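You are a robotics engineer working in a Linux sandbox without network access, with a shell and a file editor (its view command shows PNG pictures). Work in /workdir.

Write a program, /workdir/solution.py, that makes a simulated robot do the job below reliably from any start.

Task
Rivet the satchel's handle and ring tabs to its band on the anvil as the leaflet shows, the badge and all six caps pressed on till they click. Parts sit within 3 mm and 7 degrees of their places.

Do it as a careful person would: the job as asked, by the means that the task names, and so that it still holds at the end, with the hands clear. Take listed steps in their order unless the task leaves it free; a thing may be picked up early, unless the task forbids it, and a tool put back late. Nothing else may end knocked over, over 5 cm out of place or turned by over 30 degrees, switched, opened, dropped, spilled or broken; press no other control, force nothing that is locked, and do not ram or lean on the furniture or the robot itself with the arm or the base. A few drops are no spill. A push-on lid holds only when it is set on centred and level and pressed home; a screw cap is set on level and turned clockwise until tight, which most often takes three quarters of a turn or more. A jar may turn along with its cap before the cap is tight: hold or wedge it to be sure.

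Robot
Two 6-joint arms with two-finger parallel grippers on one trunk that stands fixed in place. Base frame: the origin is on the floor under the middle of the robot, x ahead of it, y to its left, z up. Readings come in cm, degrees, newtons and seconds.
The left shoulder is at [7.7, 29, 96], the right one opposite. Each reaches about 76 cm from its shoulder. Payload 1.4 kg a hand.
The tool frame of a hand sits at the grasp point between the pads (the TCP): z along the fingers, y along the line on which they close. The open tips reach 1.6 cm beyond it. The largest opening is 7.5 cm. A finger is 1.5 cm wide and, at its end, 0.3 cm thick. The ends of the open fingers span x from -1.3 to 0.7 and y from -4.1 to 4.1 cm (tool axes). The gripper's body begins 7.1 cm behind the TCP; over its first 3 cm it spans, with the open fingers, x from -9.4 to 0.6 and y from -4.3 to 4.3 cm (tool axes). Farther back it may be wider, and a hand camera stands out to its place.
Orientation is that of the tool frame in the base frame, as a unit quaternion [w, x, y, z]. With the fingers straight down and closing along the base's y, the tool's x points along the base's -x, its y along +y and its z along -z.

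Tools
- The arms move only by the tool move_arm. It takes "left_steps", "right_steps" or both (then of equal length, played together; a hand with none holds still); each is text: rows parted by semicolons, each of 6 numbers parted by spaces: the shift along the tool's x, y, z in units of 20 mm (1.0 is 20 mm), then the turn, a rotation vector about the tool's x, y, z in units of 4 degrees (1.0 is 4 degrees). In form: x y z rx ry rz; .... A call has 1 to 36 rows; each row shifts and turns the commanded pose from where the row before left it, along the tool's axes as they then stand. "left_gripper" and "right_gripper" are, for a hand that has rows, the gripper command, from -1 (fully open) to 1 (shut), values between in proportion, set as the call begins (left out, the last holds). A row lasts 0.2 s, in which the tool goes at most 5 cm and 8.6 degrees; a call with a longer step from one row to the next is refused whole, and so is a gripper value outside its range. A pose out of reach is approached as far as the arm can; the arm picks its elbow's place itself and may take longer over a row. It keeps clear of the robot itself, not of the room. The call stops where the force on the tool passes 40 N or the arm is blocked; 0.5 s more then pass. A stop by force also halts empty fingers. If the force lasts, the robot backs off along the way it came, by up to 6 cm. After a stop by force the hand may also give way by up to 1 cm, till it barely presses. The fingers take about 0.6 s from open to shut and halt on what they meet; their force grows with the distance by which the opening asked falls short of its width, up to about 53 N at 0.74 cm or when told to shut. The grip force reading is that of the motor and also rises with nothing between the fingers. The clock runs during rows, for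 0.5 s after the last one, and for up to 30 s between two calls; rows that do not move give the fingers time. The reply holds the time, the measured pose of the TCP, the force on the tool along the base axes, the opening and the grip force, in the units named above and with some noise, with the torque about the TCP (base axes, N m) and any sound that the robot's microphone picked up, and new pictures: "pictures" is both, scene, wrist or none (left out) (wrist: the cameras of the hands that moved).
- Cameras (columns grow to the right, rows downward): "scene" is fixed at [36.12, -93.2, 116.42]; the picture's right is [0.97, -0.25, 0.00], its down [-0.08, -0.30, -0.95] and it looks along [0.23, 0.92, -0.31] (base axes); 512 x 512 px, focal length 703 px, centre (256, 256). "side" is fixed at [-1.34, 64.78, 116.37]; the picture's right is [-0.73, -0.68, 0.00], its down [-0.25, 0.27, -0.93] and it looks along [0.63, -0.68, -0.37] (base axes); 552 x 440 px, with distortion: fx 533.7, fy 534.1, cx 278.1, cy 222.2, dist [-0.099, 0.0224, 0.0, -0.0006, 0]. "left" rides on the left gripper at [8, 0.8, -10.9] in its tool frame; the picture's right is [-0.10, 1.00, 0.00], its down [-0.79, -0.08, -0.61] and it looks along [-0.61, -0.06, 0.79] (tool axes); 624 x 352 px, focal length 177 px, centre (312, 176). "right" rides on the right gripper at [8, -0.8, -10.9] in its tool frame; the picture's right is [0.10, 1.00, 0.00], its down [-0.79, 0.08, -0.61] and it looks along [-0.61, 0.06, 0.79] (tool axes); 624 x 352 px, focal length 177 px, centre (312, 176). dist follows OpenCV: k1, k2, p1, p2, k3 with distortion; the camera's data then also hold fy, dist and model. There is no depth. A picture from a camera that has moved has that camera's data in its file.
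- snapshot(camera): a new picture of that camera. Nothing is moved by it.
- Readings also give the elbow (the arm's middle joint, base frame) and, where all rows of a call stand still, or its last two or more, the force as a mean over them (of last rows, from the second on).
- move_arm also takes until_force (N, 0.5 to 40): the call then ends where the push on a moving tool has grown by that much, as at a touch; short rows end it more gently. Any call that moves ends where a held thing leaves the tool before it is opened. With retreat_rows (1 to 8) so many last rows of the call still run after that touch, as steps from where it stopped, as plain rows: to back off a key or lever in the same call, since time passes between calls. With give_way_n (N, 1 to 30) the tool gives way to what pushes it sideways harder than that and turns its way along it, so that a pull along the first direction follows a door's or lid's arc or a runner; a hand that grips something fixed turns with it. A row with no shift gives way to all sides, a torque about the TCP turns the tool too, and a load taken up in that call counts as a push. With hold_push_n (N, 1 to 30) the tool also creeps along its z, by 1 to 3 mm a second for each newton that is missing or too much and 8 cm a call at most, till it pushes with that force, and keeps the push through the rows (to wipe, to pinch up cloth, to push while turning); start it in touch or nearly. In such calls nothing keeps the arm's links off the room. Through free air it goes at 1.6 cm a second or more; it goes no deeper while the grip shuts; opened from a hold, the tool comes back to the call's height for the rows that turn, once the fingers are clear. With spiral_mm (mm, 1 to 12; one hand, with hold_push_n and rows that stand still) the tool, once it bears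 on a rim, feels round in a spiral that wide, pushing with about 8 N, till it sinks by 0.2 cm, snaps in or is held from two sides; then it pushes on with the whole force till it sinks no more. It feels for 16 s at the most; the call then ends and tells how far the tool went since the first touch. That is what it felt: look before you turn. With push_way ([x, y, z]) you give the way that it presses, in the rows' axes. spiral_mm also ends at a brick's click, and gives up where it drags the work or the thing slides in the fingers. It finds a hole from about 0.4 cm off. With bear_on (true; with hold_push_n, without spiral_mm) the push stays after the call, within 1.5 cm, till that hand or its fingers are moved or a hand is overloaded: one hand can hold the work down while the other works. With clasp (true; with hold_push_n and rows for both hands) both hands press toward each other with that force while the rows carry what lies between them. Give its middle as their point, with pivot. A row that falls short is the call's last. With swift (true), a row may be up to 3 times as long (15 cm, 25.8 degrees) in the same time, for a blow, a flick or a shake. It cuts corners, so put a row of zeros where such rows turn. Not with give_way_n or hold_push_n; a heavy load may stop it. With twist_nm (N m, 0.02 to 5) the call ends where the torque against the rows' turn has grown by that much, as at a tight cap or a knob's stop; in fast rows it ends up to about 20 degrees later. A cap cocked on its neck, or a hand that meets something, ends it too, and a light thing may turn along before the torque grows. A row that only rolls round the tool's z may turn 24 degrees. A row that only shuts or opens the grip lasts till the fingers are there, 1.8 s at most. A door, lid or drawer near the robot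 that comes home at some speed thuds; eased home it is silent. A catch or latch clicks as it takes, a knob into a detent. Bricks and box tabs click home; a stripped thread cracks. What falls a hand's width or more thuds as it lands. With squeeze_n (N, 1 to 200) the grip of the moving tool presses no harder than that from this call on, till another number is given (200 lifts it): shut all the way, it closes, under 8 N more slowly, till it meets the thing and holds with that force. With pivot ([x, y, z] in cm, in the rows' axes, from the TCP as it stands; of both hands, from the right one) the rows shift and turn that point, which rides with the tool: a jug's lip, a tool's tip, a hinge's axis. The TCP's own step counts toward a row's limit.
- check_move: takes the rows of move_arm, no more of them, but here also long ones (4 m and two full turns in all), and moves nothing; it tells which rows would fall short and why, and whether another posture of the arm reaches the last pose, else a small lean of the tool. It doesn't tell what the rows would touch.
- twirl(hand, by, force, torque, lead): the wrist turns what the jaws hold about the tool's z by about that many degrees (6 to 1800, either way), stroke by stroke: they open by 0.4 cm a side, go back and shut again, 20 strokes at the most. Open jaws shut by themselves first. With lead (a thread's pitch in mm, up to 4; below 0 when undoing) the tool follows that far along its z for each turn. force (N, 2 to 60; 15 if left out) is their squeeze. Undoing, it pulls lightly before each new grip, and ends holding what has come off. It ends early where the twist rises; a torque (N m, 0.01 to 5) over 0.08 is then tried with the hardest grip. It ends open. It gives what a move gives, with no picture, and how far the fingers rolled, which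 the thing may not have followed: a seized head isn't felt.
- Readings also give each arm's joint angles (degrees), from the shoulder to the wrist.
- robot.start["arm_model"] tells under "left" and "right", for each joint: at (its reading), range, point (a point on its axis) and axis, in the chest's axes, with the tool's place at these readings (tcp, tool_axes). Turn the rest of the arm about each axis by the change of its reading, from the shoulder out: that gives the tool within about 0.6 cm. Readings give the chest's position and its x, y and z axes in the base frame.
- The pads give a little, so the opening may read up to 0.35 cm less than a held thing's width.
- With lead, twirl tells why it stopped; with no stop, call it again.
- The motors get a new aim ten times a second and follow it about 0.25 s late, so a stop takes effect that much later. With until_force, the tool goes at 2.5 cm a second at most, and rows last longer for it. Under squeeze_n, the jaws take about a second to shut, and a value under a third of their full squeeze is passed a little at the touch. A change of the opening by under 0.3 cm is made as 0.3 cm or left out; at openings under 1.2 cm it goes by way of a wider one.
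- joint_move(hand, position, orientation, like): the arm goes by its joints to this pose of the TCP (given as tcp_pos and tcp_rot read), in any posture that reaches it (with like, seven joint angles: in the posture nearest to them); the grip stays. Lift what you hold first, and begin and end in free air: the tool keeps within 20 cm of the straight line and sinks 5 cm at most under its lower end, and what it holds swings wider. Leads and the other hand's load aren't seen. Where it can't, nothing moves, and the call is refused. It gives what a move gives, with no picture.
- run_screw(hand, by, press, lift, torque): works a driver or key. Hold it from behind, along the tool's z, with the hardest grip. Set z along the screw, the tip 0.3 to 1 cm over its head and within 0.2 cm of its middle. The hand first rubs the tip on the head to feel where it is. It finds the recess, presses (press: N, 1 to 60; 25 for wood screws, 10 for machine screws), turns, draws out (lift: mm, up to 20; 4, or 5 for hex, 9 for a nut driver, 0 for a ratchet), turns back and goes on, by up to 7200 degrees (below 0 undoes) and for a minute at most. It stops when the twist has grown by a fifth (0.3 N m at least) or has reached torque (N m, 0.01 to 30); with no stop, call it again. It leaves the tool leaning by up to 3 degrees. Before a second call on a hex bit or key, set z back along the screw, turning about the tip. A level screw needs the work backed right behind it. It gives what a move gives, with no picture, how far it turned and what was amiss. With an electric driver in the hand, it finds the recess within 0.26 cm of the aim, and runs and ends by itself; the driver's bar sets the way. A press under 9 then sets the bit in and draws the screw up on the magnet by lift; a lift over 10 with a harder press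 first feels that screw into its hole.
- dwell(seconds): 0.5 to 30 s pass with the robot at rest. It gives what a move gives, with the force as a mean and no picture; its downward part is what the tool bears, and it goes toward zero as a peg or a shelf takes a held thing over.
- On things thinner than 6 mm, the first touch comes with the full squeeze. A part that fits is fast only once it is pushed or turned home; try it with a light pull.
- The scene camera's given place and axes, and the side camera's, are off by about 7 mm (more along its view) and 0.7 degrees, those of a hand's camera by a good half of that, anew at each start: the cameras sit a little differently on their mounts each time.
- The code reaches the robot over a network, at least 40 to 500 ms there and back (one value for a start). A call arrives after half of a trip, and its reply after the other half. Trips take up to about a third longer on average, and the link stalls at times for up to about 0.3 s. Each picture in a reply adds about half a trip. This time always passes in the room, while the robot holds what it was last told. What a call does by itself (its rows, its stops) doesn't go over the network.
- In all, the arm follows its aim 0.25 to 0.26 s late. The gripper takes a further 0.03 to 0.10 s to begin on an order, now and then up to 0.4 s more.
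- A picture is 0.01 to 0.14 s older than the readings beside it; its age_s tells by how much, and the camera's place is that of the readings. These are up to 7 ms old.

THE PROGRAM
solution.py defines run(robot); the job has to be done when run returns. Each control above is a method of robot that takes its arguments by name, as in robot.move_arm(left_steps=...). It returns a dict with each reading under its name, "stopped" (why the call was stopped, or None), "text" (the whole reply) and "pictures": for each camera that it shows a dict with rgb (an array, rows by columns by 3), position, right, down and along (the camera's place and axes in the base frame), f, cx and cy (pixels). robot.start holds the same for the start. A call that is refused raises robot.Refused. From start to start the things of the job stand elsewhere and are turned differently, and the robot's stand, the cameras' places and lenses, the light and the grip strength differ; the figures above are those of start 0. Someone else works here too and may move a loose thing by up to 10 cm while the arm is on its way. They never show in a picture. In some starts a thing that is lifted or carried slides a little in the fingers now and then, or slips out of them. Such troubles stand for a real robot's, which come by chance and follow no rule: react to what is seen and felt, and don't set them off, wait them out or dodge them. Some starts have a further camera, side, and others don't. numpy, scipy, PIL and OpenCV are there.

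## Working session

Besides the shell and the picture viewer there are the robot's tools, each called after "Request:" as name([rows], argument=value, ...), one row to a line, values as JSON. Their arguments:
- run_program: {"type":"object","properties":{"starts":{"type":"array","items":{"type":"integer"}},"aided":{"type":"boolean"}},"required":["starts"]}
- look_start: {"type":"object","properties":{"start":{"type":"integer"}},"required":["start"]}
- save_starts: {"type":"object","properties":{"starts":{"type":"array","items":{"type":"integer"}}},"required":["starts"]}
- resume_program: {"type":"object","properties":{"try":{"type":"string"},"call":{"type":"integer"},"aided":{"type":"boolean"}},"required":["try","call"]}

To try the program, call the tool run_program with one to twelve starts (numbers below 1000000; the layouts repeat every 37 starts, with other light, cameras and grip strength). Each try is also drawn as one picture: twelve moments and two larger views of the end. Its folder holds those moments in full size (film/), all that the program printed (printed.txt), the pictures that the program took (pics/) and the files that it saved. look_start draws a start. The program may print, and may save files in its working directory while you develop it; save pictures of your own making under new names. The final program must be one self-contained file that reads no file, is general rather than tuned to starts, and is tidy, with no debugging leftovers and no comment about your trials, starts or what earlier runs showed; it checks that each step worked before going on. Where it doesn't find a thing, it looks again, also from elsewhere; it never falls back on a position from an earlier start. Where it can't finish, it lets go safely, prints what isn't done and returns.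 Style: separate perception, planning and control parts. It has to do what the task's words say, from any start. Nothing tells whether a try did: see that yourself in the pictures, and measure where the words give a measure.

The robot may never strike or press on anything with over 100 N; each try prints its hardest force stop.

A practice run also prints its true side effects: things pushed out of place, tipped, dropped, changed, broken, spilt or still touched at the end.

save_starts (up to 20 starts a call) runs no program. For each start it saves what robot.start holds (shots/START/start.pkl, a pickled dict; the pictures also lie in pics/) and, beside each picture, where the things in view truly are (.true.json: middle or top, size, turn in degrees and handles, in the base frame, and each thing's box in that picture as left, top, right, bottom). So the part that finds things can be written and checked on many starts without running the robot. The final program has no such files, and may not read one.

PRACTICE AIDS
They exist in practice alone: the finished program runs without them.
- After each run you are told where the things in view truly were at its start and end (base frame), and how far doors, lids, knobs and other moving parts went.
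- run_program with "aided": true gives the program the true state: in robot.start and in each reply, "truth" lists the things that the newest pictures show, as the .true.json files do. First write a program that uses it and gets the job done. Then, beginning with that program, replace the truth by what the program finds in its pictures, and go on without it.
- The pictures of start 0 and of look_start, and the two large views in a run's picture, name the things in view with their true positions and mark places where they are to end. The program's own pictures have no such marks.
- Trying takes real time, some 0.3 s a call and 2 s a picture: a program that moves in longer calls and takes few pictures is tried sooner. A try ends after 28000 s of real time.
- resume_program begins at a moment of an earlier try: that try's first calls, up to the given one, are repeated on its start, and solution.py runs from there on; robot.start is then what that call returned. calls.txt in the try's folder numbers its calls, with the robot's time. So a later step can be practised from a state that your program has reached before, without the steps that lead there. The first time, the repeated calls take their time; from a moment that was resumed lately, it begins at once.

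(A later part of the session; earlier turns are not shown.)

```bash
cd /workdir && cat src/60_job.py
```

```text
# =============================================================================================
# The job
# =============================================================================================

POST_TIP = POST_LENGTH - DIMPLE_DEPTH  # above the anvil's top

# How far a part sinks unforced when it has found its place, and how much of that proves it.
SINKINGS = {POST: (DIMPLE_DEPTH, 0.11), BADGE: (0.16, 0.07), CAP: (0.4, 0.2)}


class Unreachable(Trouble):
    """No hand gets at a part."""


class Hopeless(Exception):
    """The job cannot be finished."""


class Job:
    """Fills the slots in the leaflet's order, and checks each step before the next."""

    PATIENCE, TIME_LIMIT = 14, 8000  # tries and recoveries for one step; seconds for them all

    def __init__(self, robot):
        self.hands = Hands(robot)
        self.snaps = 0  # how many had been heard when the last step was done
        self.steps = leaflet_steps()
        self.slots = [slot for step in self.steps for slot in step]
        self.scene = self.planner = None

    # ---- Knowing where the parts are

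    def survey(self):
        views = self.hands.tour()
        self.scene = self.hands.scene = read_scene(views)
        self.planner = self.hands.planner = Planner(self.scene, [arm.eye for arm in self.hands.arms.values()])
        for place in self.planner.sweep_places():
            views += self.hands.look_round(self.planner.lookout(place), 2)
        self.scene.hints = []
        self.take_stock(views)
        recalibrate(self.scene, views)
        dump(dict(sc=self.scene, V=views), 'survey.pkl'); stock(self)  #D
        self.search(self.scene.anvil.place)

    def take_stock(self, views):
        """Looks in the views for all the missing parts, and closely at the doubtful ones."""
        plan = Plan(views, self.scene.bench, [self.scene.anvil, *self.scene.placed])
        find_missing_parts(self.scene, plan)
        for _ in range(3):
            find_missing_rivets(self.scene, plan)
            if not self.scene.doubtful():
                break
            for body in self.scene.doubtful():
                self.examine(body)

    def search(self, place):
        """Looks for the missing parts, first round a place and then farther off, until all are found."""
        scene = self.scene
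        places = [place, *sorted(self.planner.sweep_places(), key=lambda other: norm(other - place))]
        views, visited = [], []
        while places and len(visited) < 12 and not scene.complete():
            hints = [hint for hint in scene.hints if all(norm((hint - spot)[:2]) > 4 for spot in visited)]
            visited.append(hints[0] if hints else places.pop(0))
            views += self.hands.look_round(self.planner.lookout(visited[-1]), 3)
            if views:
                self.take_stock(views)
        if not scene.complete():
            self.take_stock(views + self.hands.tour())
        for body in sorted(scene.ghosts, key=scene.ghosts.get, reverse=True):
            if scene.ghosts[body] > 0.5 and scene.missing(body.shape):
                scene.loose.append(body)
        scene.hints, scene.ghosts = [], {}
        stock(self)  #D

    def examine(self, body):
        """Looks closely at a loose small part, to be sure what it is and how it lies; tells whether it is there."""
        blockers, supports = self.scene.standing(body), self.scene.supports()
        views = self.hands.look_round(body.middle, 3, [body])
        score, found = reidentify(body, views, blockers, supports) if views else (min(body.certainty, 1), body)
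        if score > 0.4 and found.shape is CAP and 35 < tilt_of(found.pose) < 140 and all(
                bore_shows(view, found) < 0.4 for view in views):
            views += self.hands.look_round(found.middle, 1, [body], found.pose[:3, 2])
            score, found = reidentify(found, views, blockers, supports)
        print('EXAMINED', describe((min(body.certainty, 9), body)), '->', describe((score, found)), len(views), TR(self.hands.arm, found), 'call', self.hands.arm.robot.n)  #D
        self.scene.forget(body)
        score *= not doubles(found, blockers)
        if score > 0.7:
            self.scene.loose.append(found)
        else:
            self.scene.ghosts.update({body: 0, found: score})
        return score > 0.7

    # ---- Moving the parts

    def relay(self, body, transfers):
        """Moves a part to another place on the table."""
        transfer = self.hands.first_possible(transfers)
        if transfer is None:
            raise Unreachable("no hand gets at a %s" % body.shape.name)
        print('RELAY', plan_text(body, transfer), 'tilt %.0f -> %.0f' % (tilt_of(body.pose), tilt_of(transfer.goal)))  #D
        self.hands.pick(body, transfer)
        self.release_slot(body)
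        self.deposit()

    def deposit(self):
        """Sets the held part down at its goal on the table, and sees how it has come to rest."""
        body = self.hands.held
        self.hands.carry()
        self.hands.set_down()
        if body.shape in SMALL and not self.examine(body):
            self.search(body.place)

    def put_away(self):
        """Lays the held part aside."""
        hands, transfer = self.hands, self.hands.transfer
        hands.check_grip()
        self.release_slot(hands.held)
        options = self.planner.returns(hands.held, transfer.start, [transfer.grasp])
        transfer.goal = transfer.start
        hands.transfer = hands.first_possible(option for option in options if option.eye is transfer.eye) or transfer
        self.deposit()

    def release_slot(self, body):
        """Counts a part as loose."""
        self.scene.forget(body)
        self.scene.loose.append(body)
        body.sunk = -np.inf
        for slot in self.slots:
            if slot.part is body:
                slot.part, slot.done = None, False

    def shift(self, body, attempt=0):
        """Stands a fallen part up, or moves an upright one to where it gets to its slots more easily."""
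        goals = [goal for slot in self.slots if slot.shape is body.shape and not slot.done for goal in slot.goals(self.scene)]
        fallen = tilt_of(body.pose) > 35
        self.relay(body, self.planner.rightings(body, 5 + 8 * attempt) if fallen else self.planner.stopovers(body, goals))

    def free(self, body, attempt):
        """Shifts a part or, if no hand gets at it, the nearest other one that may be in the way."""
        gaps = {other: norm(apply(other.pose, other.shape.edges) - body.place).min()
                for other in self.scene.loose if other.shape in (*ROUND, *TALL) and other is not body}
        for each in [body, *sorted((other for other in gaps if gaps[other] < 7), key=gaps.get)]:
            with contextlib.suppress(Unreachable):
                return self.shift(each, attempt)
        raise Trouble("no hand gets at a %s" % body.shape.name)

    def make_way(self):
        """Moves the parts that are in the way or would be hard to get at later, as far as that can be done now."""
        finished = [Body(slot.shape, slot.goals(self.scene)[0]) for slot in self.slots if slot.shape in (BAND, *TALL)]
        passed = []
        for _ in range(36):
            body = next((body for body in self.scene.loose if body.shape in (*TALL, *ROUND) and body not in passed), None)
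            if body is None:
                return
            passed.append(body)
            if self.planner.needs_moving(body, finished):
                with contextlib.suppress(Unreachable):
                    self.shift(body)

    def take_for(self, slot):
        """Takes up the part that suits the slot best, after moving it about if need be."""
        goals = slot.goals(self.scene)
        for attempt in range(7):
            parts = [slot.part] if slot.part else [body for body in self.scene.loose if body.shape is slot.shape]
            upright = [body for body in parts if tilt_of(body.pose) <= 35]
            if not parts:
                self.search(self.scene.anvil.place)
                if all(body.shape is not slot.shape for body in self.scene.loose):
                    break
            elif not upright:
                self.free(parts[0], attempt)
            else:
                costs = self.planner.outlook(slot.shape, [body.pose for body in upright], goals)
                upright = [upright[k] for k in np.argsort(costs)[:3]]
                options = heapq.merge(*(self.planner.deliveries(body, goals) for body in upright), key=lambda t: t.cost)
                transfer = self.hands.first_possible(options)
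                cost = transfer.cost - transfer.crowding if transfer else np.inf
                if cost > (30 if slot.shape is BADGE else 9):
                    stopover = next(self.planner.stopovers(upright[0], goals), None)
                    if transfer is None or attempt < 2 and stopover and stopover.cost + 4 < cost:
                        self.free(upright[0], attempt)
                        continue
                body = next(body for body in upright if body.pose is transfer.start)
                print('PLAN', str(slot)[4:25], plan_text(body, transfer))  #D
                self.hands.pick(body, transfer)
                return self.release_slot(body)
        raise Trouble("no %s can be taken up" % slot.shape.name)

    def fit(self, slot):
        """Puts the held part in its slot and lets it go."""
        hands, body = self.hands, self.hands.held

        def above(height):
            return lambda: shifted(slot.home(self.scene, hands.transfer.goal), height * Z)

        hands.carry(self.planner.beside_posts(body, hands.transfer.goal) if slot.shape in (STRIP, BAND) else 0 * Z)
        if slot.shape in SINKINGS:
            depth, enough = SINKINGS[slot.shape]
            hands.insert(above(depth), slot.ends, depth, enough)
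            if slot.shape is CAP:
                hands.press_held()
        else:
            hands.thread(above(POST_TIP - slot.height), slot.ends)
            hands.arm.reach(hands.carrying(above({STRIP: 0.6, BAND: 0.4}.get(slot.shape, 0.1))()))
        hands.let_go()
        self.scene.loose.remove(body)
        self.scene.placed.append(body)
        slot.part, body.sunk = body, POST_HEAD if body.shape is POST else -np.inf

    # ---- Checking

    def look_at(self, slots):
        """Near views of the parts of neighbouring slots, or of both ends of a long one."""
        middle = np.mean([slot.along for slot in slots])
        places = [(middle, 3)] if slots[0].shape.radius < 5 else [(-9.6, 2), (9.6, 2)]
        views = [view for along, count in places for view in self.hands.look_round(
            self.scene.on_anvil(along, slots[0].height + 0.5)[:3, 3], count, [slot.part for slot in slots])]
        if not views:
            raise Trouble("%s cannot be looked at" % slots[0])
        return views

    def inspect(self, slots, views):
        """Returns those of the slots whose parts do not sit well."""
        homes = [slot.home(self.scene, slot.part.pose) for slot in slots]
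        for slot, home in zip(slots, homes):
            slot.part.pose = home
        askew, lost = [], []
        for slot, home in zip(slots, homes):
            there = measure(slot.part, home, views, self.scene.bodies())
            print(' RESULT', str(slot)[4:25], 'q %.2f' % slot.part.match, twist_between(home, slot.part.pose), TR(self.hands.arm, slot.part), 'call', self.hands.arm.robot.n)  #D
            if not there:
                lost.append(slot.part)
            elif sits_well(slot.part, home, slot.ends):
                measure_level(slot.part, home, views, self.scene.bodies())
            else:
                askew.append(slot)
        if lost:
            raise Astray(lost, homes[0][:3, 3])
        return askew

    def posts_stand(self, slot, views):
        """Whether all the posts show through the holes of this slot's part."""
        posts = [anchor.part for anchor in slot.anchors]
        for post in posts:
            measure_level(post, post.pose, views, self.scene.bodies())
        print(' POSTS', [gleams(post, views) for post in posts])  #D
        return all(gleams(post, views) for post in posts)

    def band_stays(self):
        """Whether the band, with all that is on it, is still on the anvil."""
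        slot = next(slot for slot in self.slots if slot.shape is BAND)
        view = Watch(self.scene).add(self.hands.arm.view())
        return not belies(view, slot.part, self.scene.bodies(), 40) or measure(
            Body(BAND, slot.part.pose), slot.part.pose, self.look_at([slot]), self.scene.bodies(slot.part))

    # ---- The steps

    def fill_slots(self, slots):
        for slot in slots:
            self.take_for(slot)
            self.fit(slot)

    def check(self, slots):
        """Tells whether the parts of a step are right; mends those that are not."""
        first = slots[0]
        if first.proud and self.hands.snaps > self.snaps:
            return True
        views = self.look_at(slots)
        askew = self.inspect(slots, views)
        if first.shape is STRIP and (askew or not self.posts_stand(first, views)):
            self.relay(first.part, self.planner.returns(first.part, first.part.pose, grasps_of(STRIP)))
            raise Trouble("the strip does not go over the posts")
        if first.proud and not askew and not self.hands.press_home(first.part):
            askew = slots
        self.fill_slots(askew)
        return not askew

    def try_step(self, slots):
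        if slots is self.steps[0] or slots[0].shape in (STRIP, HANDLE):
            self.make_way()
        self.fill_slots([slot for slot in slots if slot.part is None])
        if self.check(slots):
            if slots[0].proud and not self.band_stays():
                for slot in self.slots:
                    slot.done = False
                raise Hopeless("the band has come off the anvil")
            self.snaps = self.hands.snaps
            for slot in slots:
                slot.done = True
                if slot.proud:
                    slot.part.pose = shifted(slot.home(self.scene, slot.part.pose), -slot.proud * Z)
            print('STEP DONE', slots[0], 'call', self.hands.arm.robot.n, 'real %.0f' % (_time.time() - T0))  #D

    def straighten(self, slot):
        """Turns a riveted ring tab back into line if it has been pushed round; tells whether it is in line."""
        tab, home = slot.part, slot.home(self.scene, slot.part.pose)
        for attempt in range(5):
            with contextlib.suppress(Trouble):
                self.hands.arm.lift(3)
                turn = measure_swivel(tab, home, self.look_at([slot]), self.scene.bodies())
                print(' SWIVEL', str(slot)[4:25], 'q %.2f' % tab.match, twist_between(home, tab.pose), TR(self.hands.arm, tab), 'call', self.hands.arm.robot.n)  #D
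                if turn < YAW_LEEWAY + 0.5 * attempt:
                    return True
                pinches = (each for each in self.planner.deliveries(tab, [home]) if each.grasp.width < 1)
                transfer = attempt < 4 and turn < np.inf and self.hands.first_possible(pinches)
                if transfer:
                    print('PLAN swivel', plan_text(tab, transfer))  #D
                    self.hands.swivel(tab, transfer)
        return False

    def recover(self, trouble):
        """Frees the hand, finds what has gone astray, and has the top layer on the anvil checked again."""
        print('TROUBLE', trouble, 'call', self.hands.arm.robot.n)  #D
        self.planner.mishaps.append(self.hands.arm.fingers)
        self.hands.arm.lift(3)
        if isinstance(trouble, Astray):
            for body in trouble.bodies:
                self.release_slot(body)
                self.scene.forget(body)
        if self.hands.held:
            self.put_away()
        if not self.snaps:
            covers = [slot for slot in self.slots if slot.shape in (STRIP, BAND) and slot.part]
            for slot in covers[-1:] or self.slots:
                slot.done = False
        if isinstance(trouble, Astray):
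            self.search(trouble.place)

    def begin(self):
        """Surveys the table, and anew if that is cut short."""
        for _ in range(2):
            with contextlib.suppress(Trouble):
                return self.survey()
            print('SURVEY AGAIN')  #D
            self.hands.arm.lift(3)
        return self.survey()

    def work(self):
        self.begin()
        trouble, setbacks = None, collections.Counter()
        while not all(slot.done for slot in self.slots):
            step = next(step for step in self.steps if not all(slot.done for slot in step))
            try:
                if trouble:
                    self.recover(trouble)
                else:
                    self.try_step(step)
                trouble = None
            except Trouble as new:
                trouble = new
            setbacks[step[0]] += not step[0].done
            if not step[0].done and (setbacks[step[0]] > self.PATIENCE or self.hands.arm.reply["time_s"] > self.TIME_LIMIT):
                raise Hopeless(trouble or "%s does not stay in its place" % step[0])
        for slot in self.slots:
            if slot.shape is TAB:
                DEV_TURN(self, slot)  #D
                slot.done = self.straighten(slot)

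    def leave(self):
        """Lets go of what is held and takes the hands away."""
        for _ in range(3):
            with contextlib.suppress(Trouble):
                self.hands.arm.lift(3)
                if self.hands.held:
                    self.put_away()
                return self.hands.park()


def run(robot):
    robot = Recorder(robot)  #D
    job = Job(robot)
    try:
        job.work()
    except (Trouble, Hopeless) as trouble:
        print("Stopped: %s." % trouble)
    except Exception: print(_tb.format_exc())  #D
    dump(dict(job=job), 'end.pkl')  #D
    job.leave()
    for slot in job.slots:
        if not slot.done:
            print("Not done: %s." % slot)
```

```bash
cd /workdir && cat src/50_hands.py
```

```text
class Astray(Trouble):
    """Parts are not where, or not what, they were thought to be."""

    def __init__(self, bodies, place):
        super().__init__("a %s is not where it should be" % bodies[0].shape.name)
        self.bodies, self.place = bodies, place


class Hands:
    """Takes parts up and sets them down, with the pictures guiding the arms."""

    SQUEEZE, FIRM_SQUEEZE, TOUCH = 30, 50, 3.6  # the forces of grips and of a dab, in N

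    def __init__(self, robot):
        self.arms = {hand: Arm(robot, hand) for hand in ("right", "left")}
        self.arm = self.arms["left"]
        self.scene = self.planner = self.watch = None
        self.held = self.transfer = self.width = None
        self.first_hold = self.hold = None  # the held part's pose in the tool frame: at first, and since it last slid

    @property
    def snaps(self):
        return sum(arm.snaps for arm in self.arms.values())

    def headroom(self):
        """The height above which the way is free, and the corners of the hand and its load."""
        floor = TABLE + 10 if self.scene is None else self.scene.top() + 2
        load = [apply(self.held.pose, self.held.shape.corners)] if self.held else []
        return floor, np.vstack([gripper(LOOKING).corners, *load])

    def go(self, target, **options):
        self.arm.travel(target, *self.headroom(), **options)

    def park(self):
        self.go(station(self.arm.eye, *PARKED))

    def use(self, eye):
        """Makes this eye's arm the working one, and takes the other out of its way."""
        if self.arm.eye is not eye:
            self.park()
        self.arm = self.arms[eye.hand]
        return self.arm

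    def can_go(self, eye, *targets):
        return self.use(eye).can_travel(targets, *self.headroom())

    def first_possible(self, transfers):
        """The first of the transfers that the robot would let its arm make, or None."""
        refused = []
        for transfer in itertools.takewhile(lambda _: len(refused) < 40, itertools.islice(transfers, 400)):
            targets = np.array([transfer.start, transfer.goal]) @ transfer.grasp.fingers
            if all(eye is not transfer.eye or abs(targets - other)[:, :3, :3].max() > 0.2
                   or abs(targets - other).max() > 3 for eye, other in refused):
                if self.can_go(transfer.eye, *targets):
                    return transfer
                refused.append((transfer.eye, targets))
        return None

    def tour(self):
        """Views of the whole table from well above it."""
        views = []
        for arm in self.arms.values():
            self.use(arm.eye)
            for stop in TOUR:
                self.go(station(arm.eye, *stop), rest=4, opening=7.5, look=True)
                views.append(arm.view())
        return views

    def see(self, trust=1.0):
        view = self.watch.add(self.arm.view())
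        self.arm.drift = self.arm.drift + trust * (view.slack - self.arm.drift)
        keep(view, self)  #D
        return view

    def visit(self, target, unsure=(), **options):
        """Goes to the target and has a first look from there."""
        self.go(target, look=True, **options)
        self.watch = Watch(self.scene, unsure)
        return self.see()

    def look_round(self, place, count, unsure=(), along=0 * Z):
        """Up to so many near views of a place, from different sides, or else along a direction."""
        views, self.watch = [], Watch(self.scene, unsure)
        for _ in range(count):
            options = heapq.merge(*(self.planner.view_poses(arm.eye, place, unsure, views, along, 3 * (arm is not self.arm))
                                    for arm in self.arms.values()), key=lambda option: option[0])
            for _, eye, target in itertools.islice(options, 30):
                with contextlib.suppress(FellShort):
                    if self.can_go(eye, target):
                        self.go(target, opening=LOOKING, look=True)
                        views.append(self.see())
                        break
        return views

    def approach(self, body, transfer):
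        """Brings the open fingers round a part."""
        arm, grasp = self.use(transfer.eye), transfer.grasp
        body.pose = transfer.start

        def above(height):
            return shifted(body.pose @ grasp.fingers, height * Z)

        def gap():
            return clearance(gripper(round(grasp.opening, 1)), above(0), self.scene.standing(body))

        planned_gap = gap()
        views = [self.visit(above(3), [body], opening=grasp.opening)]
        refind(body, views, self.scene.bodies())
        print(' seen', twist_between(transfer.start, body.pose), body.fits, TR(arm, body))  #D
        if belies(views[0], body, self.scene.bodies(), 7 if body.shape.radius < 5 else -1):
            raise Astray([body], transfer.start[:3, 3])
        arm.reach(above(2), 1)
        arm.reach(above(1.2), 0.6, look=True)
        views.append(self.see())
        refine(body, views, self.scene.bodies(), (2, 1.5))
        if gap() < min(0.05, planned_gap - 0.08):
            print('NO ROOM', gap(), planned_gap)  #D
            raise Astray([body], transfer.start[:3, 3])
        arm.reach(above(0.5), 0.5)
        arm.reach(above(0), 0.4)
        miss = arm.settle(above(0), 0.12)
        print(' at grasp err', twist_between(above(0), arm.fingers), arm.force)  #D
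        if miss > 0.5:
            raise Astray([body], body.place)
        if body.shape is POST and grasp.width < 1 and arm.force[2] > 4 and gap() > 0.35:  # down on the table, so too low
            arm.reach(shifted(arm.fingers, 0.7 * Z))
            print(' raised', twist_between(above(0), arm.fingers), arm.force)  #D

    def pick(self, body, transfer):
        self.approach(body, transfer)
        self.shut_on(body, transfer.grasp)
        self.transfer = transfer
        self.arm.lift(2.5)
        self.check_grip()

    def swivel(self, body, transfer):
        """Turns a part that is fast at its origin until it is turned as the transfer's goal is."""
        self.approach(body, transfer)
        arm, start = self.arm, body.pose
        turn = twist_between(start, transfer.goal)[5]
        arm.grip(0, self.SQUEEZE)
        print('  swivel', turn, arm.opening)  #D
        fingers = inverse(start) @ arm.fingers
        for share in (0.5, 1):
            arm.reach(start @ pose(turn=share * turn * Z) @ fingers, rest=3)
            print('  turned', twist_between(start @ fingers, arm.fingers), arm.force, TR(arm, body))  #D
        arm.grip(transfer.grasp.opening)

    def shut_on(self, body, grasp):
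        """Shuts the fingers on a part and finds how it sits between them."""
        arm = self.arm
        squeeze = self.FIRM_SQUEEZE if body.shape is HANDLE else self.SQUEEZE
        arm.grip(0, squeeze, look=True)
        if body.shape is POST and arm.opening > grasp.width + 0.3:  # on the head instead of the shaft
            print(' shut on head', arm.opening)  #D
            arm.grip(grasp.opening)
            arm.lift(0.7)
            arm.grip(0, squeeze, look=True)
        print(' shut w %.2f of %.2f' % (arm.opening, grasp.width), said(arm))  #D
        view, stood = self.see(), body.pose
        held = inverse(view.fingers) @ stood
        body.pose, body.holder = shifted(held, -apply(held, grasp.point_in_part)[1] * Y), arm.eye
        track_shutting(body, view, self.scene.bodies())
        print('  in hand', twist_between(held, body.pose), 'w', self.arm.opening, terr(self.arm, body, view))  #D
        if not 0.75 * grasp.width - 0.1 < arm.opening < grasp.width + 0.3 or belies(view, body, self.scene.bodies(), 40):
            body.pose, body.holder = stood, None
            arm.grip(grasp.opening)
            raise Astray([body], body.place)
        if body in self.scene.loose:
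            body.berth = stood
        self.held, self.first_hold, self.hold, self.width = body, body.pose, body.pose, arm.opening

    def check_grip(self):
        """Makes sure that the part is still between the fingers."""
        if self.arm.opening < 0.5 * self.width:
            body, self.held = self.held, None
            print('LOST', body.shape.name, self.arm.opening, self.arm.fingers[:3, 3], said(self.arm), TR(self.arm, body))  #D
            raise Astray([body], self.arm.fingers[:3, 3])

    def check_hold(self, view):
        """Finds how the part sits between the fingers now."""
        self.check_grip()
        body = self.held
        body.pose = self.hold
        track(body, view, self.scene.bodies(), self.first_hold)
        print('  in hand', body.fits, twist_between(self.hold, body.pose), 'w', self.arm.opening, terr(self.arm, body, view))  #D
        if norm(apply(body.pose, body.shape.outermost) - apply(self.hold, body.shape.outermost)).max() > 0.15:
            self.hold = body.pose

    def carrying(self, goal):
        """The pose of the fingers that brings the held part to the goal."""
        body, transfer = self.held, self.transfer
        fingers = goal @ inverse(body.pose)
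        if body.shape in ROUND:
            spin = turn_of(transfer.goal @ transfer.grasp.fingers @ inverse(fingers)) @ goal[:3, 2]
            fingers = goal @ pose(turn=spin * Z) @ inverse(body.pose)
        return fingers

    def carry(self, aside=0 * Z):
        """Brings the held part to well above its goal."""
        self.check_hold(self.visit(self.carrying(shifted(self.transfer.goal, 3 * Z + aside))))

    def come_down(self, goal, height):
        """Brings the held part down to this height over goal() in short steps, learning the arm's lag."""
        for step, extra in enumerate((1.0, 0.6, 0.3, 0.0)):
            self.arm.reach(self.carrying(shifted(goal(), (height + extra) * Z)), max(1 / (step + 1), 0.4), look=step == 2)
            if step == 2:
                self.check_hold(self.see())

    def dab(self, goal, gain, sink=0.0):
        """Sets the held part down lightly at the goal, or as much lower as it may sink, and learns
        this share of the miss; tells whether the part came to rest there. A post or cap hides its
        place, so only the other parts are looked at."""
        arm, target, look = self.arm, self.carrying(goal), self.held.shape not in ROUND
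        bearing = apply(goal, self.transfer.grasp.point_in_part * (self.held.shape.radius > 5))
        smooth = arm.touch(shifted(target, -sink * Z), bearing, self.TOUCH - 4.5 * sink, 0.3 + sink, look=look)
        self.check_grip()
        miss = twist_between(target, arm.fingers)
        arm.allow_for(gain * miss * smooth)
        if not smooth:
            print('   KICK', said(arm))  #D
            return False
        if look:
            self.watch = Watch(self.scene)
            self.check_hold(self.see(0.5))
        print('   dab', miss[:3], 'seen', twist_between(goal, (VV[-1] if look else arm).fingers @ self.held.pose), 'h %.2f' % self.height(), arm.force.round(1), *said(arm))  #D
        return norm(miss[:2]) < 0.6

    def seen_pose(self):
        """The pose of the held part in the latest picture."""
        return outer_frame(self.watch.views[-1], self.held)

    def height(self):
        """How high the held part is by the joints' readings alone, which tell small changes best."""
        return apply(self.arm.eye.fingers(self.arm.joints), self.hold[:3, 3])[2]

    def count_level(self, level):
        """Counts the held part as slid along the line of sight until it is at this height; a picture
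        tells least how far off it is."""
        fingers, body = self.arm.fingers, self.held
        rise = level - apply(fingers, body.place)[2]
        ray = unit(apply(fingers, body.place) - (fingers @ inverse(self.arm.eye.grip))[:3, 3])
        shift = ray * np.clip(rise, -0.6, 0.6) * ray[2] / (ray[2] ** 2 + 0.17)
        self.hold = body.pose = shifted(body.pose, (*shift[:2], rise) @ fingers[:3, :3])
        print('   levelled', shift, terr(self.arm, self.held, VV[-1]))  #D

    def offsets(self, goal, points):
        """How far these points of the held part are from their places at the goal."""
        return apply(self.arm.fingers @ self.held.pose, points) - apply(goal, points)

    def feel_round(self, entry, ends, sink, has_entered, tried):
        """Dabs round entry() some times, and notes where; tells whether the held part has entered."""
        for attempt in range(8):
            if not self.dab(shifted(entry(), likeliest(tried)), max(0.25, 0.6 / (1 + 0.5 * attempt)), sink):
                break
            if has_entered():
                print('  DABS', self.held.shape.name, self.arm.hand, self.offsets(entry(), ends)[0], len(tried) + 1)  #D
                return True
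            tried.append(max(self.offsets(entry(), ends), key=norm))
            print('    tried', tried[-1])  #D
        self.arm.back_off()
        return False

    def thread(self, entry, ends):
        """Feels for the posts' tips at entry() until these ends of the held part are well over them."""
        def has_entered():
            print('    ends', self.offsets(entry(), ends).ravel())  #D
            if ends.any() and norm(twist_between(self.first_hold, self.hold)[3:]) > 12:
                raise Trouble("the %s has turned between the fingers" % self.held.shape.name)
            return self.offsets(entry(), ends)[:, 2].max() < -0.25

        tried = []
        for _ in range(4):
            self.come_down(entry, 0.4)
            if self.feel_round(entry, ends, 0.45, has_entered, tried):
                return
        raise Trouble("the %s does not go over its posts" % self.held.shape.name)

    def insert(self, entry, ends, depth, enough):
        """Feels for entry(), a hole of this depth, until the held part sinks by enough. If the hole
        is shallow or is not found at once, a dab beside it tells how high the part stands when it has missed."""
        def has_entered():
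            misses.append(self.height())
            aside = norm((self.seen_pose() - entry())[:2, 3]) if self.held.shape is BADGE else 0
            return enough < np.median(misses[:-1]) - misses[-1] < 2 * depth and aside < 0.13

        place, shallow = entry()[:3, 3], depth < 0.3
        outward = unit((place - self.arm.kinematics.base) * [1, 1, 0])
        beside = (0.45 if shallow else 0.35) * outward * (1 if outward @ (self.scene.anvil.place - place) > 0.5 else -1)
        # A post comes down a little beyond where it is seen, the more so the more the hand is tilted.
        beyond = (0.06 * outward + 0.17 * self.arm.fingers[:3, 2] * [1, 1, 0]) * (self.held.shape is POST)
        tried = []
        for probing in (shallow, True, True, True):
            self.come_down(lambda: shifted(entry(), beside * probing), 0.4)
            if probing and not self.dab(shifted(entry(), beside), 0.6):
                self.arm.back_off()
                continue
            if shallow:
                self.count_level(place[2])
            level = self.offsets(entry(), ends)[:, 2].mean()
            tried = [offset for offset in tried if offset[2] > level - enough]
            misses = [self.height() - (0 if probing else level + 0.13)]
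            if self.feel_round(lambda: shifted(entry(), -beyond), ends, depth + 0.05, has_entered, tried):
                return
        raise Trouble("the %s does not go into its place" % self.held.shape.name)

    def press_held(self):
        """Presses the held part on where it stands."""
        arm = self.arm
        target = arm.fingers
        snapped = arm.press(target, apply(target, self.held.place), 0.5)
        print('  SNAPHELD', self.held.shape.name, snapped, round(arm.last_force), 'tilt %.0f' % angle_between(target[:3, 2], -Z), 'r %.0f' % norm((target[:3, 3] - arm.kinematics.base)[:2]), 'w', arm.opening, twist_between(target, arm.fingers))  #D
        if not snapped and arm.opening > 0.5 * self.width:
            self.planner.strong_reach[arm.eye] -= 4
            raise Trouble("the %s does not snap on" % self.held.shape.name)

    def let_go(self):
        arm, body = self.arm, self.held
        body.pose, body.holder, self.held = arm.fingers @ body.pose, None, None
        arm.reach(shifted(arm.fingers, 0.25 * Z))  # friction holds the hand still; it only stops leaning
        arm.grip(self.width + 0.9)
        arm.lift(3)

    def set_down(self):
        """Lets the held part go at its goal, where that needs no fitting."""
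        body, goal = self.held, self.transfer.goal
        self.come_down(lambda: goal, 0.1)
        self.arm.settle(self.carrying(shifted(goal, 0.05 * Z)), 0.4, 0.06, 4)
        self.let_go()
        body.pose = levelled(body.pose, goal)

    def press_home(self, body):
        """Presses on a part with the fingertips; tells whether it has snapped."""
        push = self.first_possible(self.planner.pushes(body))
        if push is None:
            raise Trouble("no hand gets at the %s" % body.shape.name)
        arm = self.arm
        print('PUSH', plan_text(body, push), 'r %.0f' % norm((body.place - arm.kinematics.base)[:2]))  #D

        def above(height):
            return shifted(push.goal @ push.grasp.fingers, body.place - push.goal[:3, 3] + height * Z)

        self.visit(above(2.5), opening=0.35, squeeze_n=200)
        for step, height in enumerate((1.6, 1.1, 0.7)):
            arm.reach(above(height), 1 / (step + 1), look=step == 1)
            if step == 1:
                self.see()
        top = body.place + body.shape.corners[:, 2].max() * Z
        for _ in range(6):
            arm.touch(above(0), top, self.TOUCH)
            error = twist_between(above(0), arm.fingers)
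            print('   on top', error[:3], arm.force, arm.opening)  #D
            if norm(error[:2]) < 0.15:
                break
            arm.allow_for(0.5 * error)
        if norm(error[:3]) > 0.45 or arm.opening > 0.8:
            raise Trouble("the fingertips do not get onto the %s" % body.shape.name)
        snapped = arm.press(shifted(above(0), error[:3]), top, 0.35)
        print('  SNAP', body.shape.name, snapped, round(arm.last_force))  #D
        arm.lift(2.5)
        return snapped
```

```bash
cd /workdir && tail -60 runs/061_start199/dev.txt | cut -c1-260; echo ------; tail -120 runs/061_start207/dev.txt | cut -c1-260
```

```text
  DABS cap right [ 0.03 -0.02 -0.53] 1
   press 20 [-0.04  0.01 -0.  ] [-0.97 -0.25  2.1 ] most 30.5 13 []
   press 25 [-0.03  0.05 -0.01] [-1.48 -0.68  2.62] most 30.5 15 []
   press 29 [-0.08  0.02  0.  ] [-1.56 -0.14  1.04] most 30.5 16 []
    HEARD heard: snap call 552
   press 30 [-0.05  0.04 -0.13] [-0.16  0.17  1.44] most 30.5 22 ['heard: snap']
  SNAPHELD cap True 31 tilt 31 r 54 w 1.09 [-0.05  0.04 -0.13  0.53  0.23  0.09]
  belies 99 0.99
STEP DONE the cap at -9.6 cm from the anvil's middle call 556 real 1796
PLAN cap at -7.5 cm from t cap [ 66.5 -17.   74. ]->[52.   1.5 77.6] right cost 4.5 tilt 40->40 az 15->75 at [0.3 0.1 0.6]
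 seen [ 0.07  0.02 -0.02 -0.    0.    0.  ] [1.0] None
  belies 22 1.00
 at grasp err [ 0.04 -0.12  0.03 -0.05 -0.14  0.04] [-1.96 -0.49  0.6 ]
 shut w 1.15 of 1.14 []
  in hand [ 0.01 -0.13  0.01  0.07  0.93  0.  ] w 1.15 None
  belies 14 1.00
  in hand [0.79, 0.87] [0. 0. 0. 0. 0. 0.] w 1.15 None
  in hand [0.71, 0.79] [0. 0. 0. 0. 0. 0.] w 1.15 None
   dab [ 0.05  0.01 -0.48] seen [ 0.06  0.02 -0.48  0.24 -0.21  0.18] h 77.56 [-0.4 -0.3  2.5]
  DABS cap right [ 0.06  0.02 -0.48] 1
    HEARD heard: snap call 574
   press 20 [-0.08  0.   -0.11] [-1.   -0.88  1.52] most 30.1 13 ['heard: snap']
  SNAPHELD cap True 20 tilt 41 r 55 w 1.12 [-0.08  0.   -0.11  0.14 -0.13  0.26]
  belies 131 0.97
STEP DONE the cap at -7.5 cm from the anvil's middle call 578 real 1874
PLAN cap at 7.5 cm from th cap [65.2  9.5 73.9]->[52.  16.5 77.6] left cost 5.4 tilt 45->45 az -60->-75 at [ 0.2 -0.3  0.6]
 seen [ 0.06  0.05  0.01 -0.   -0.    0.  ] [1.0] None
  belies 23 1.00
 at grasp err [-0.1   0.01  0.01 -0.16 -0.22 -0.21] [-1.38  0.29  0.33]
 shut w 1.12 of 1.14 []
  in hand [ 0.01 -0.05  0.01 -0.    0.77  0.  ] w 1.12 None
  belies 12 1.00
  in hand [0.83, 0.93] [0. 0. 0. 0. 0. 0.] w 1.12 None
  in hand [0.92, 1.0] [0. 0. 0. 0. 0. 0.] w 1.12 None
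   dab [ 0.07 -0.   -0.48] seen [ 0.06 -0.02 -0.47 -0.38  0.07  0.03] h 77.46 [ 0.3 -0.   2.3]
  DABS cap left [ 0.06 -0.02 -0.47] 1
    HEARD heard: snap call 594
   press 20 [-0.11  0.   -0.11] [-0.89 -0.13  0.98] most 34.6 13 ['heard: snap']
  SNAPHELD cap True 20 tilt 46 r 48 w 1.09 [-0.11  0.   -0.11 -0.44  0.02 -0.03]
  belies 122 0.66
STEP DONE the cap at 7.5 cm from the anvil's middle call 598 real 1959
RELAY cap [69.2  0.4 74. ]->[42.  1. 74.] right cost 11.2 tilt 51->52 az 35->-25 at [0.3 0.2 0.9] tilt 0 -> 0
 seen [ 0.21 -0.07 -0.03 -0.    0.    0.  ] [1.0] None
  belies 23 1.00
 at grasp err [ 0.   -0.06 -0.01  0.3  -0.12  0.09] [-0.54 -0.01 -0.2 ]
 shut w 0.00 of 1.14 []
  in hand [-0.17  0.07 -0.03  0.01  0.47  0.  ] w 0.0 None
TROUBLE a cap is not where it should be call 614
rivets ['cap [70.3  1.1 74. ] t0 0.91']
EXAMINED cap [70.3  1.1 74. ] t0 0.91 -> cap [70.1  1.2 74. ] t0 0.86 3 None call 631
ANVIL [51.98  8.98 74.  ] 89.9 call 631 cpu 182 mem ['190868', '164276']
STOCK cap(70.1,1.2,74.0)
TROUBLE no hand gets at a cap call 631
TROUBLE no hand gets at a cap call 632
TROUBLE no hand gets at a cap call 633
TROUBLE no hand gets at a cap call 634
TROUBLE no hand gets at a cap call 635
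TROUBLE no hand gets at a cap call 636
Stopped: no hand gets at a cap.
Not done: the cap at 9.6 cm from the anvil's middle.
------
   dab [-0.03 -0.13 -0.16] seen [ 0.01 -0.13 -0.11 -0.43  0.77 -0.28] h 77.87 [-1.   0.9  2.1]
    ends [-0.03 -0.1  -0.12 -0.03 -0.1  -0.12]
    tried [-0.03 -0.1  -0.12]
  in hand [0.66, 0.62, 0.66, 0.65] [-0.01  0.05  0.   -1.04 -0.98  0.11] w 0.32 None
   dab [ 0.19  0.09 -0.05] seen [ 0.2   0.08 -0.08 -0.29 -1.61  1.03] h 77.93 [-1.6  1.4  3. ]
    ends [ 0.18  0.12 -0.08  0.18  0.12 -0.08]
    tried [ 0.18  0.12 -0.08]
  in hand [0.75] [-0.03  0.02 -0.02 -0.25  0.33  0.12] w 0.32 None
   dab [-0.14 -0.1  -0.16] seen [-0.1  -0.13 -0.14 -0.84  1.11 -0.89] h 77.84 [-1.4  0.8  2.6]
    ends [-0.14 -0.12 -0.14 -0.14 -0.12 -0.14]
    tried [-0.14 -0.12 -0.14]
  in hand [0.68, 0.72, 0.54, 0.74] [-0.02  0.04  0.01 -0.58 -0.93  0.13] w 0.32 None
   dab [ 0.21  0.12 -0.  ] seen [ 0.27  0.11 -0.03 -0.64 -1.8   0.7 ] h 77.97 [-0.3  0.1  2.4]
    ends [ 0.23  0.16 -0.04  0.23  0.16 -0.04]
    tried [ 0.23  0.16 -0.04]
  in hand [0.73, 0.78, 0.69, 0.69] [-0.03  0.03 -0.02 -0.33  0.17  0.12] w 0.32 None
   dab [-0.05 -0.09 -0.15] seen [-0.03 -0.09 -0.12 -0.59  0.77 -0.26] h 77.85 [-0.4  0.6  2.3]
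    ends [-0.07 -0.09 -0.12 -0.07 -0.09 -0.12]
    tried [-0.07 -0.09 -0.12]
  in hand [0.75] [-0.02  0.04 -0.02 -0.74 -0.11  0.1 ] w 0.32 None
   dab [ 0.13  0.1  -0.07] seen [ 0.08  0.02 -0.09 -0.39 -0.57  0.45] h 77.90 [-0.8  1.3  2.7]
    ends [ 0.08  0.12 -0.09  0.08  0.12 -0.09]
    tried [ 0.08  0.12 -0.09]
  in hand [0.67, 0.49, 0.46, 0.47] [-0.02  0.04 -0.   -0.56 -0.33  0.14] w 0.32 None
  in hand [0.67, 0.7, 0.78, 0.63] [-0.03  0.02  0.   -0.18 -0.23  0.07] w 0.32 None
   dab [ 0.1  -0.18 -0.16] seen [ 0.11 -0.26 -0.07 -0.69 -0.39 -0.29] h 77.89 [-0.7  0.7  2.1]
    ends [ 0.08 -0.18 -0.11  0.08 -0.18 -0.11]
    tried [ 0.08 -0.18 -0.11]
  in hand [0.7, 0.62, 0.7, 0.68] [-0.02  0.01  0.   -0.06 -0.11  0.06] w 0.32 None
   dab [ 0.1  -0.05 -0.08] seen [ 0.11 -0.08 -0.1  -0.44 -0.56 -0.1 ] h 77.93 [-0.7  1.1  2. ]
    ends [ 0.09 -0.04 -0.09  0.09 -0.04 -0.09]
    tried [ 0.09 -0.04 -0.09]
  in hand [0.67, 0.66, 0.7, 0.66] [-0.02  0.02  0.01 -0.08 -0.49  0.08] w 0.32 None
   dab [ 0.08 -0.01 -0.09] seen [ 0.11 -0.02 -0.09 -0.36 -0.96  0.15] h 77.93 [-0.6 -0.4  2.2]
    ends [ 0.08  0.01 -0.09  0.08  0.01 -0.09]
    tried [ 0.08  0.01 -0.09]
  in hand [0.73, 0.74, 0.69, 0.66] [-0.03  0.02 -0.   -0.37 -0.27  0.06] w 0.32 None
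   dab [ 0.01 -0.06 -0.14] seen [ 0.04 -0.06 -0.11 -0.13 -0.41  0.12] h 77.90 [-0.7  0.7  2.7]
    ends [-0.01  0.   -0.11 -0.01  0.   -0.11]
    tried [-0.01  0.   -0.11]
  in hand [0.75] [-0.01  0.02 -0.02 -0.43  0.19  0.06] w 0.32 None
   dab [-0.03  0.03 -0.15] seen [-0.04 -0.02 -0.13 -0.21 -0.01 -0.  ] h 77.87 [-0.4 -0.   2.2]
    ends [-0.1   0.07 -0.14 -0.1   0.07 -0.14]
    tried [-0.1   0.07 -0.14]
  in hand [0.68, 0.64, 0.72, 0.68] [-0.02  0.02  0.03 -0.16 -1.14  0.06] w 0.32 None
   dab [ 0.01 -0.06 -0.1 ] seen [ 0.05 -0.09 -0.11 -0.48 -1.75 -0.23] h 77.91 [-0.8  0.9  2.7]
    ends [ 0.03 -0.01 -0.11  0.03 -0.01 -0.11]
    tried [ 0.03 -0.01 -0.11]
  in hand [0.75] [-0.03  0.02 -0.02 -0.25  0.28  0.1 ] w 0.32 None
   dab [-0.22 -0.17 -0.15] seen [-0.13 -0.08 -0.13 -0.22  0.94 -0.12] h 77.88 [-0.4 -0.1  2.4]
    ends [-0.2  -0.03 -0.12 -0.2  -0.03 -0.12]
    tried [-0.2  -0.03 -0.12]
  in hand [0.65, 0.72, 0.64, 0.52] [-0.01  0.04  0.01 -0.58 -0.96  0.15] w 0.32 None
   dab [ 0.15  0.03 -0.04] seen [ 0.17  0.01 -0.04 -0.18 -2.09  0.51] h 77.98 [-0.7 -0.   2.7]
    ends [ 0.16  0.12 -0.05  0.16  0.12 -0.05]
    tried [ 0.16  0.12 -0.05]
TROUBLE the ring tab does not go over its posts call 567
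  in hand [0.93] [-0.03  0.03 -0.07 -0.23  1.99  0.2 ] w 0.32 None
  in hand [0.88] [-0.02  0.02 -0.07 -0.09  2.03  0.1 ] w 0.32 None
PLAN ring tab at -12.1 cm  ring tab [58.8  9.9 74. ]->[ 47.3 -13.4  77.1] left cost 7.8 tilt 45->45 az -62->0 at [1.6 0.1 1.8]
 seen [ 1.71 -1.18  0.01  0.    0.   11.12] [0.11, 0.27, 0.35, 0.33] None
  belies 69 0.32
TROUBLE a ring tab is not where it should be call 580
  cand ring tab 0 [(array([48., 19.]), 1.74), (array([41.,  1.]), 0.96), (array([48., 17.]), 0.91), (array([43.,  3.]), 0.82), (array([52., 21.]), 0.82)]
ANVIL [47.31 -1.25 74.  ] 90.0 call 588 cpu 201 mem ['193008', '174780']
STOCK handle(56.8,-13.4,74.0) cap(35.8,-1.2,74.0) cap(30.0,-17.3,74.0) cap(30.9,-23.7,74.0) cap(36.2,7.4,74.0) cap(38.0,-10.5,74.0) cap(35.3,-5.1,74.0) ring tab(48.1,18.8,74.0)
PLAN ring tab at -12.1 cm  ring tab [48.1 18.8 74. ]->[ 47.3 -13.4  77.1] left cost 6.9 tilt 45->45 az -13->-90 at [1.9 0.  0.9]
 seen [0. 0. 0. 0. 0. 0.] [0.0, 0.0, 0.0, 0.0] None
  belies 116 0.00
TROUBLE a ring tab is not where it should be call 591
  cand ring tab 0 [(array([52., 10.]), 0.81)]
  cand ring tab 1.2 [(array([ 43., -15.]), 1.11)]
ANVIL [47.31 -1.25 74.  ] 90.0 call 600 cpu 207 mem ['193008', '174780']
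STOCK handle(56.8,-13.4,74.0) cap(35.8,-1.2,74.0) cap(30.0,-17.3,74.0) cap(30.9,-23.7,74.0) cap(36.2,7.4,74.0) cap(38.0,-10.5,74.0) cap(35.3,-5.1,74.0) ring tab(42.7,-15.2,75.2)
PLAN ring tab at -12.1 cm  ring tab [ 42.7 -15.2  75.2]->[ 47.3 -13.4  77.1] right cost 4.0 tilt 5->5 az -18->90 at [1.2 0.  0.5]
 seen [  0.49   0.66  -0.    -0.    -0.   -19.35] [0.12, 0.22, 0.16, 0.14] None
  belies 69 0.23
TROUBLE a ring tab is not where it should be call 603
  cand ring tab 0 [(array([40., 44.]), 1.07), (array([36., 40.]), 0.86), (array([37., 43.]), 1.04), (array([40., 39.]), 1.2), (array([36., 34.]), 0.93), (array([ 31., -36.]), 0.81)]
ANVIL [47.31 -1.25 74.  ] 90.0 call 611 cpu 215 mem ['193008', '174780']
STOCK handle(56.8,-13.4,74.0) cap(35.8,-1.2,74.0) cap(30.0,-17.3,74.0) cap(30.9,-23.7,74.0) cap(36.2,7.4,74.0) cap(38.0,-10.5,74.0) cap(35.3,-5.1,74.0) ring tab(39.8,39.1,74.0)
RELAY ring tab [39.8 39.1 74. ]->[31.3  2.7 74. ] left cost 1.1 tilt 10->10 az 96->-90 at [ 1.6 -0.1  1.7] tilt 0 -> 0
 seen [-0.77  1.19 -0.   -0.    0.    1.61] [0.04, 0.28, 0.19, 0.25] None
  belies 59 0.24
TROUBLE a ring tab is not where it should be call 614
  cand ring tab 0 []
  cand ring tab 1.2 []
  cand ring tab 0 [(array([ 61., -30.]), 1.06)]
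ANVIL [47.31 -1.25 74.  ] 90.0 call 630 cpu 225 mem ['193008', '174780']
STOCK handle(56.8,-13.4,74.0) cap(35.8,-1.2,74.0) cap(30.0,-17.3,74.0) cap(30.9,-23.7,74.0) cap(36.2,7.4,74.0) cap(38.0,-10.5,74.0) cap(35.3,-5.1,74.0) ring tab(61.5,-29.6,74.0)
RELAY ring tab [ 61.5 -29.6  74. ]->[ 39.3 -15.3  74. ] right cost 5.0 tilt 35->35 az -8->-60 at [1.9 0.  0.9] tilt 0 -> 0
 seen [0. 0. 0. 0. 0. 0.] [0.0, 0.0, 0.0, 0.0] None
  belies 108 0.00
TROUBLE a ring tab is not where it should be call 633
  cand ring tab 0 [(array([46., 53.]), 0.92), (array([42., 27.]), 1.24), (array([46., 54.]), 1.14)]
ANVIL [47.31 -1.25 74.  ] 90.0 call 641 cpu 230 mem ['193008', '174780']
STOCK handle(56.8,-13.4,74.0) cap(35.8,-1.2,74.0) cap(30.0,-17.3,74.0) cap(30.9,-23.7,74.0) cap(36.2,7.4,74.0) cap(38.0,-10.5,74.0) cap(35.3,-5.1,74.0) ring tab(41.9,26.7,74.0)
RELAY ring tab [41.9 26.7 74. ]->[31.3  2.7 74. ] left cost 31.1 tilt 5->5 az -70->45 at [1.2 0.  0.5] tilt 0 -> 0
 seen [-0.03  0.01 -0.   -0.   -0.    0.01] [0.02, 0.06, 0.06, 0.05] None
  belies 48 0.04
TROUBLE a ring tab is not where it should be call 644
  cand ring tab 0 [(array([25., 23.]), 0.8)]
  cand ring tab 1.2 []
  cand ring tab 0 [(array([ 61., -30.]), 1.0)]
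  cand ring tab 1.2 []
  cand ring tab 0 [(array([49., 45.]), 1.1)]
ANVIL [47.31 -1.25 74.  ] 90.0 call 667 cpu 269 mem ['193008', '174780']
STOCK handle(56.8,-13.4,74.0) cap(35.8,-1.2,74.0) cap(30.0,-17.3,74.0) cap(30.9,-23.7,74.0) cap(36.2,7.4,74.0) cap(38.0,-10.5,74.0) cap(35.3,-5.1,74.0) ring tab(49.0,44.7,74.0)
RELAY ring tab [49.  44.7 74. ]->[31.3  2.7 74. ] left cost 2.3 tilt 10->10 az 100->-45 at [1.6 0.1 1.7] tilt 0 -> 0
 seen [ 1.37 -0.65 -0.    0.    0.    8.1 ] [0.08, 0.21, 0.21, 0.13] None
  belies 80 0.21
Stopped: a ring tab is not where it should be.
Not done: the ring tab at -12.1 cm from the anvil's middle.
Not done: the handle at 0.0 cm from the anvil's middle.
Not done: the cap at 12.1 cm from the anvil's middle.
Not done: the cap at -12.1 cm from the anvil's middle.
Not done: the cap at -9.6 cm from the anvil's middle.
Not done: the cap at -7.5 cm from the anvil's middle.
Not done: the cap at 7.5 cm from the anvil's middle.
Not done: the cap at 9.6 cm from the anvil's middle.
```

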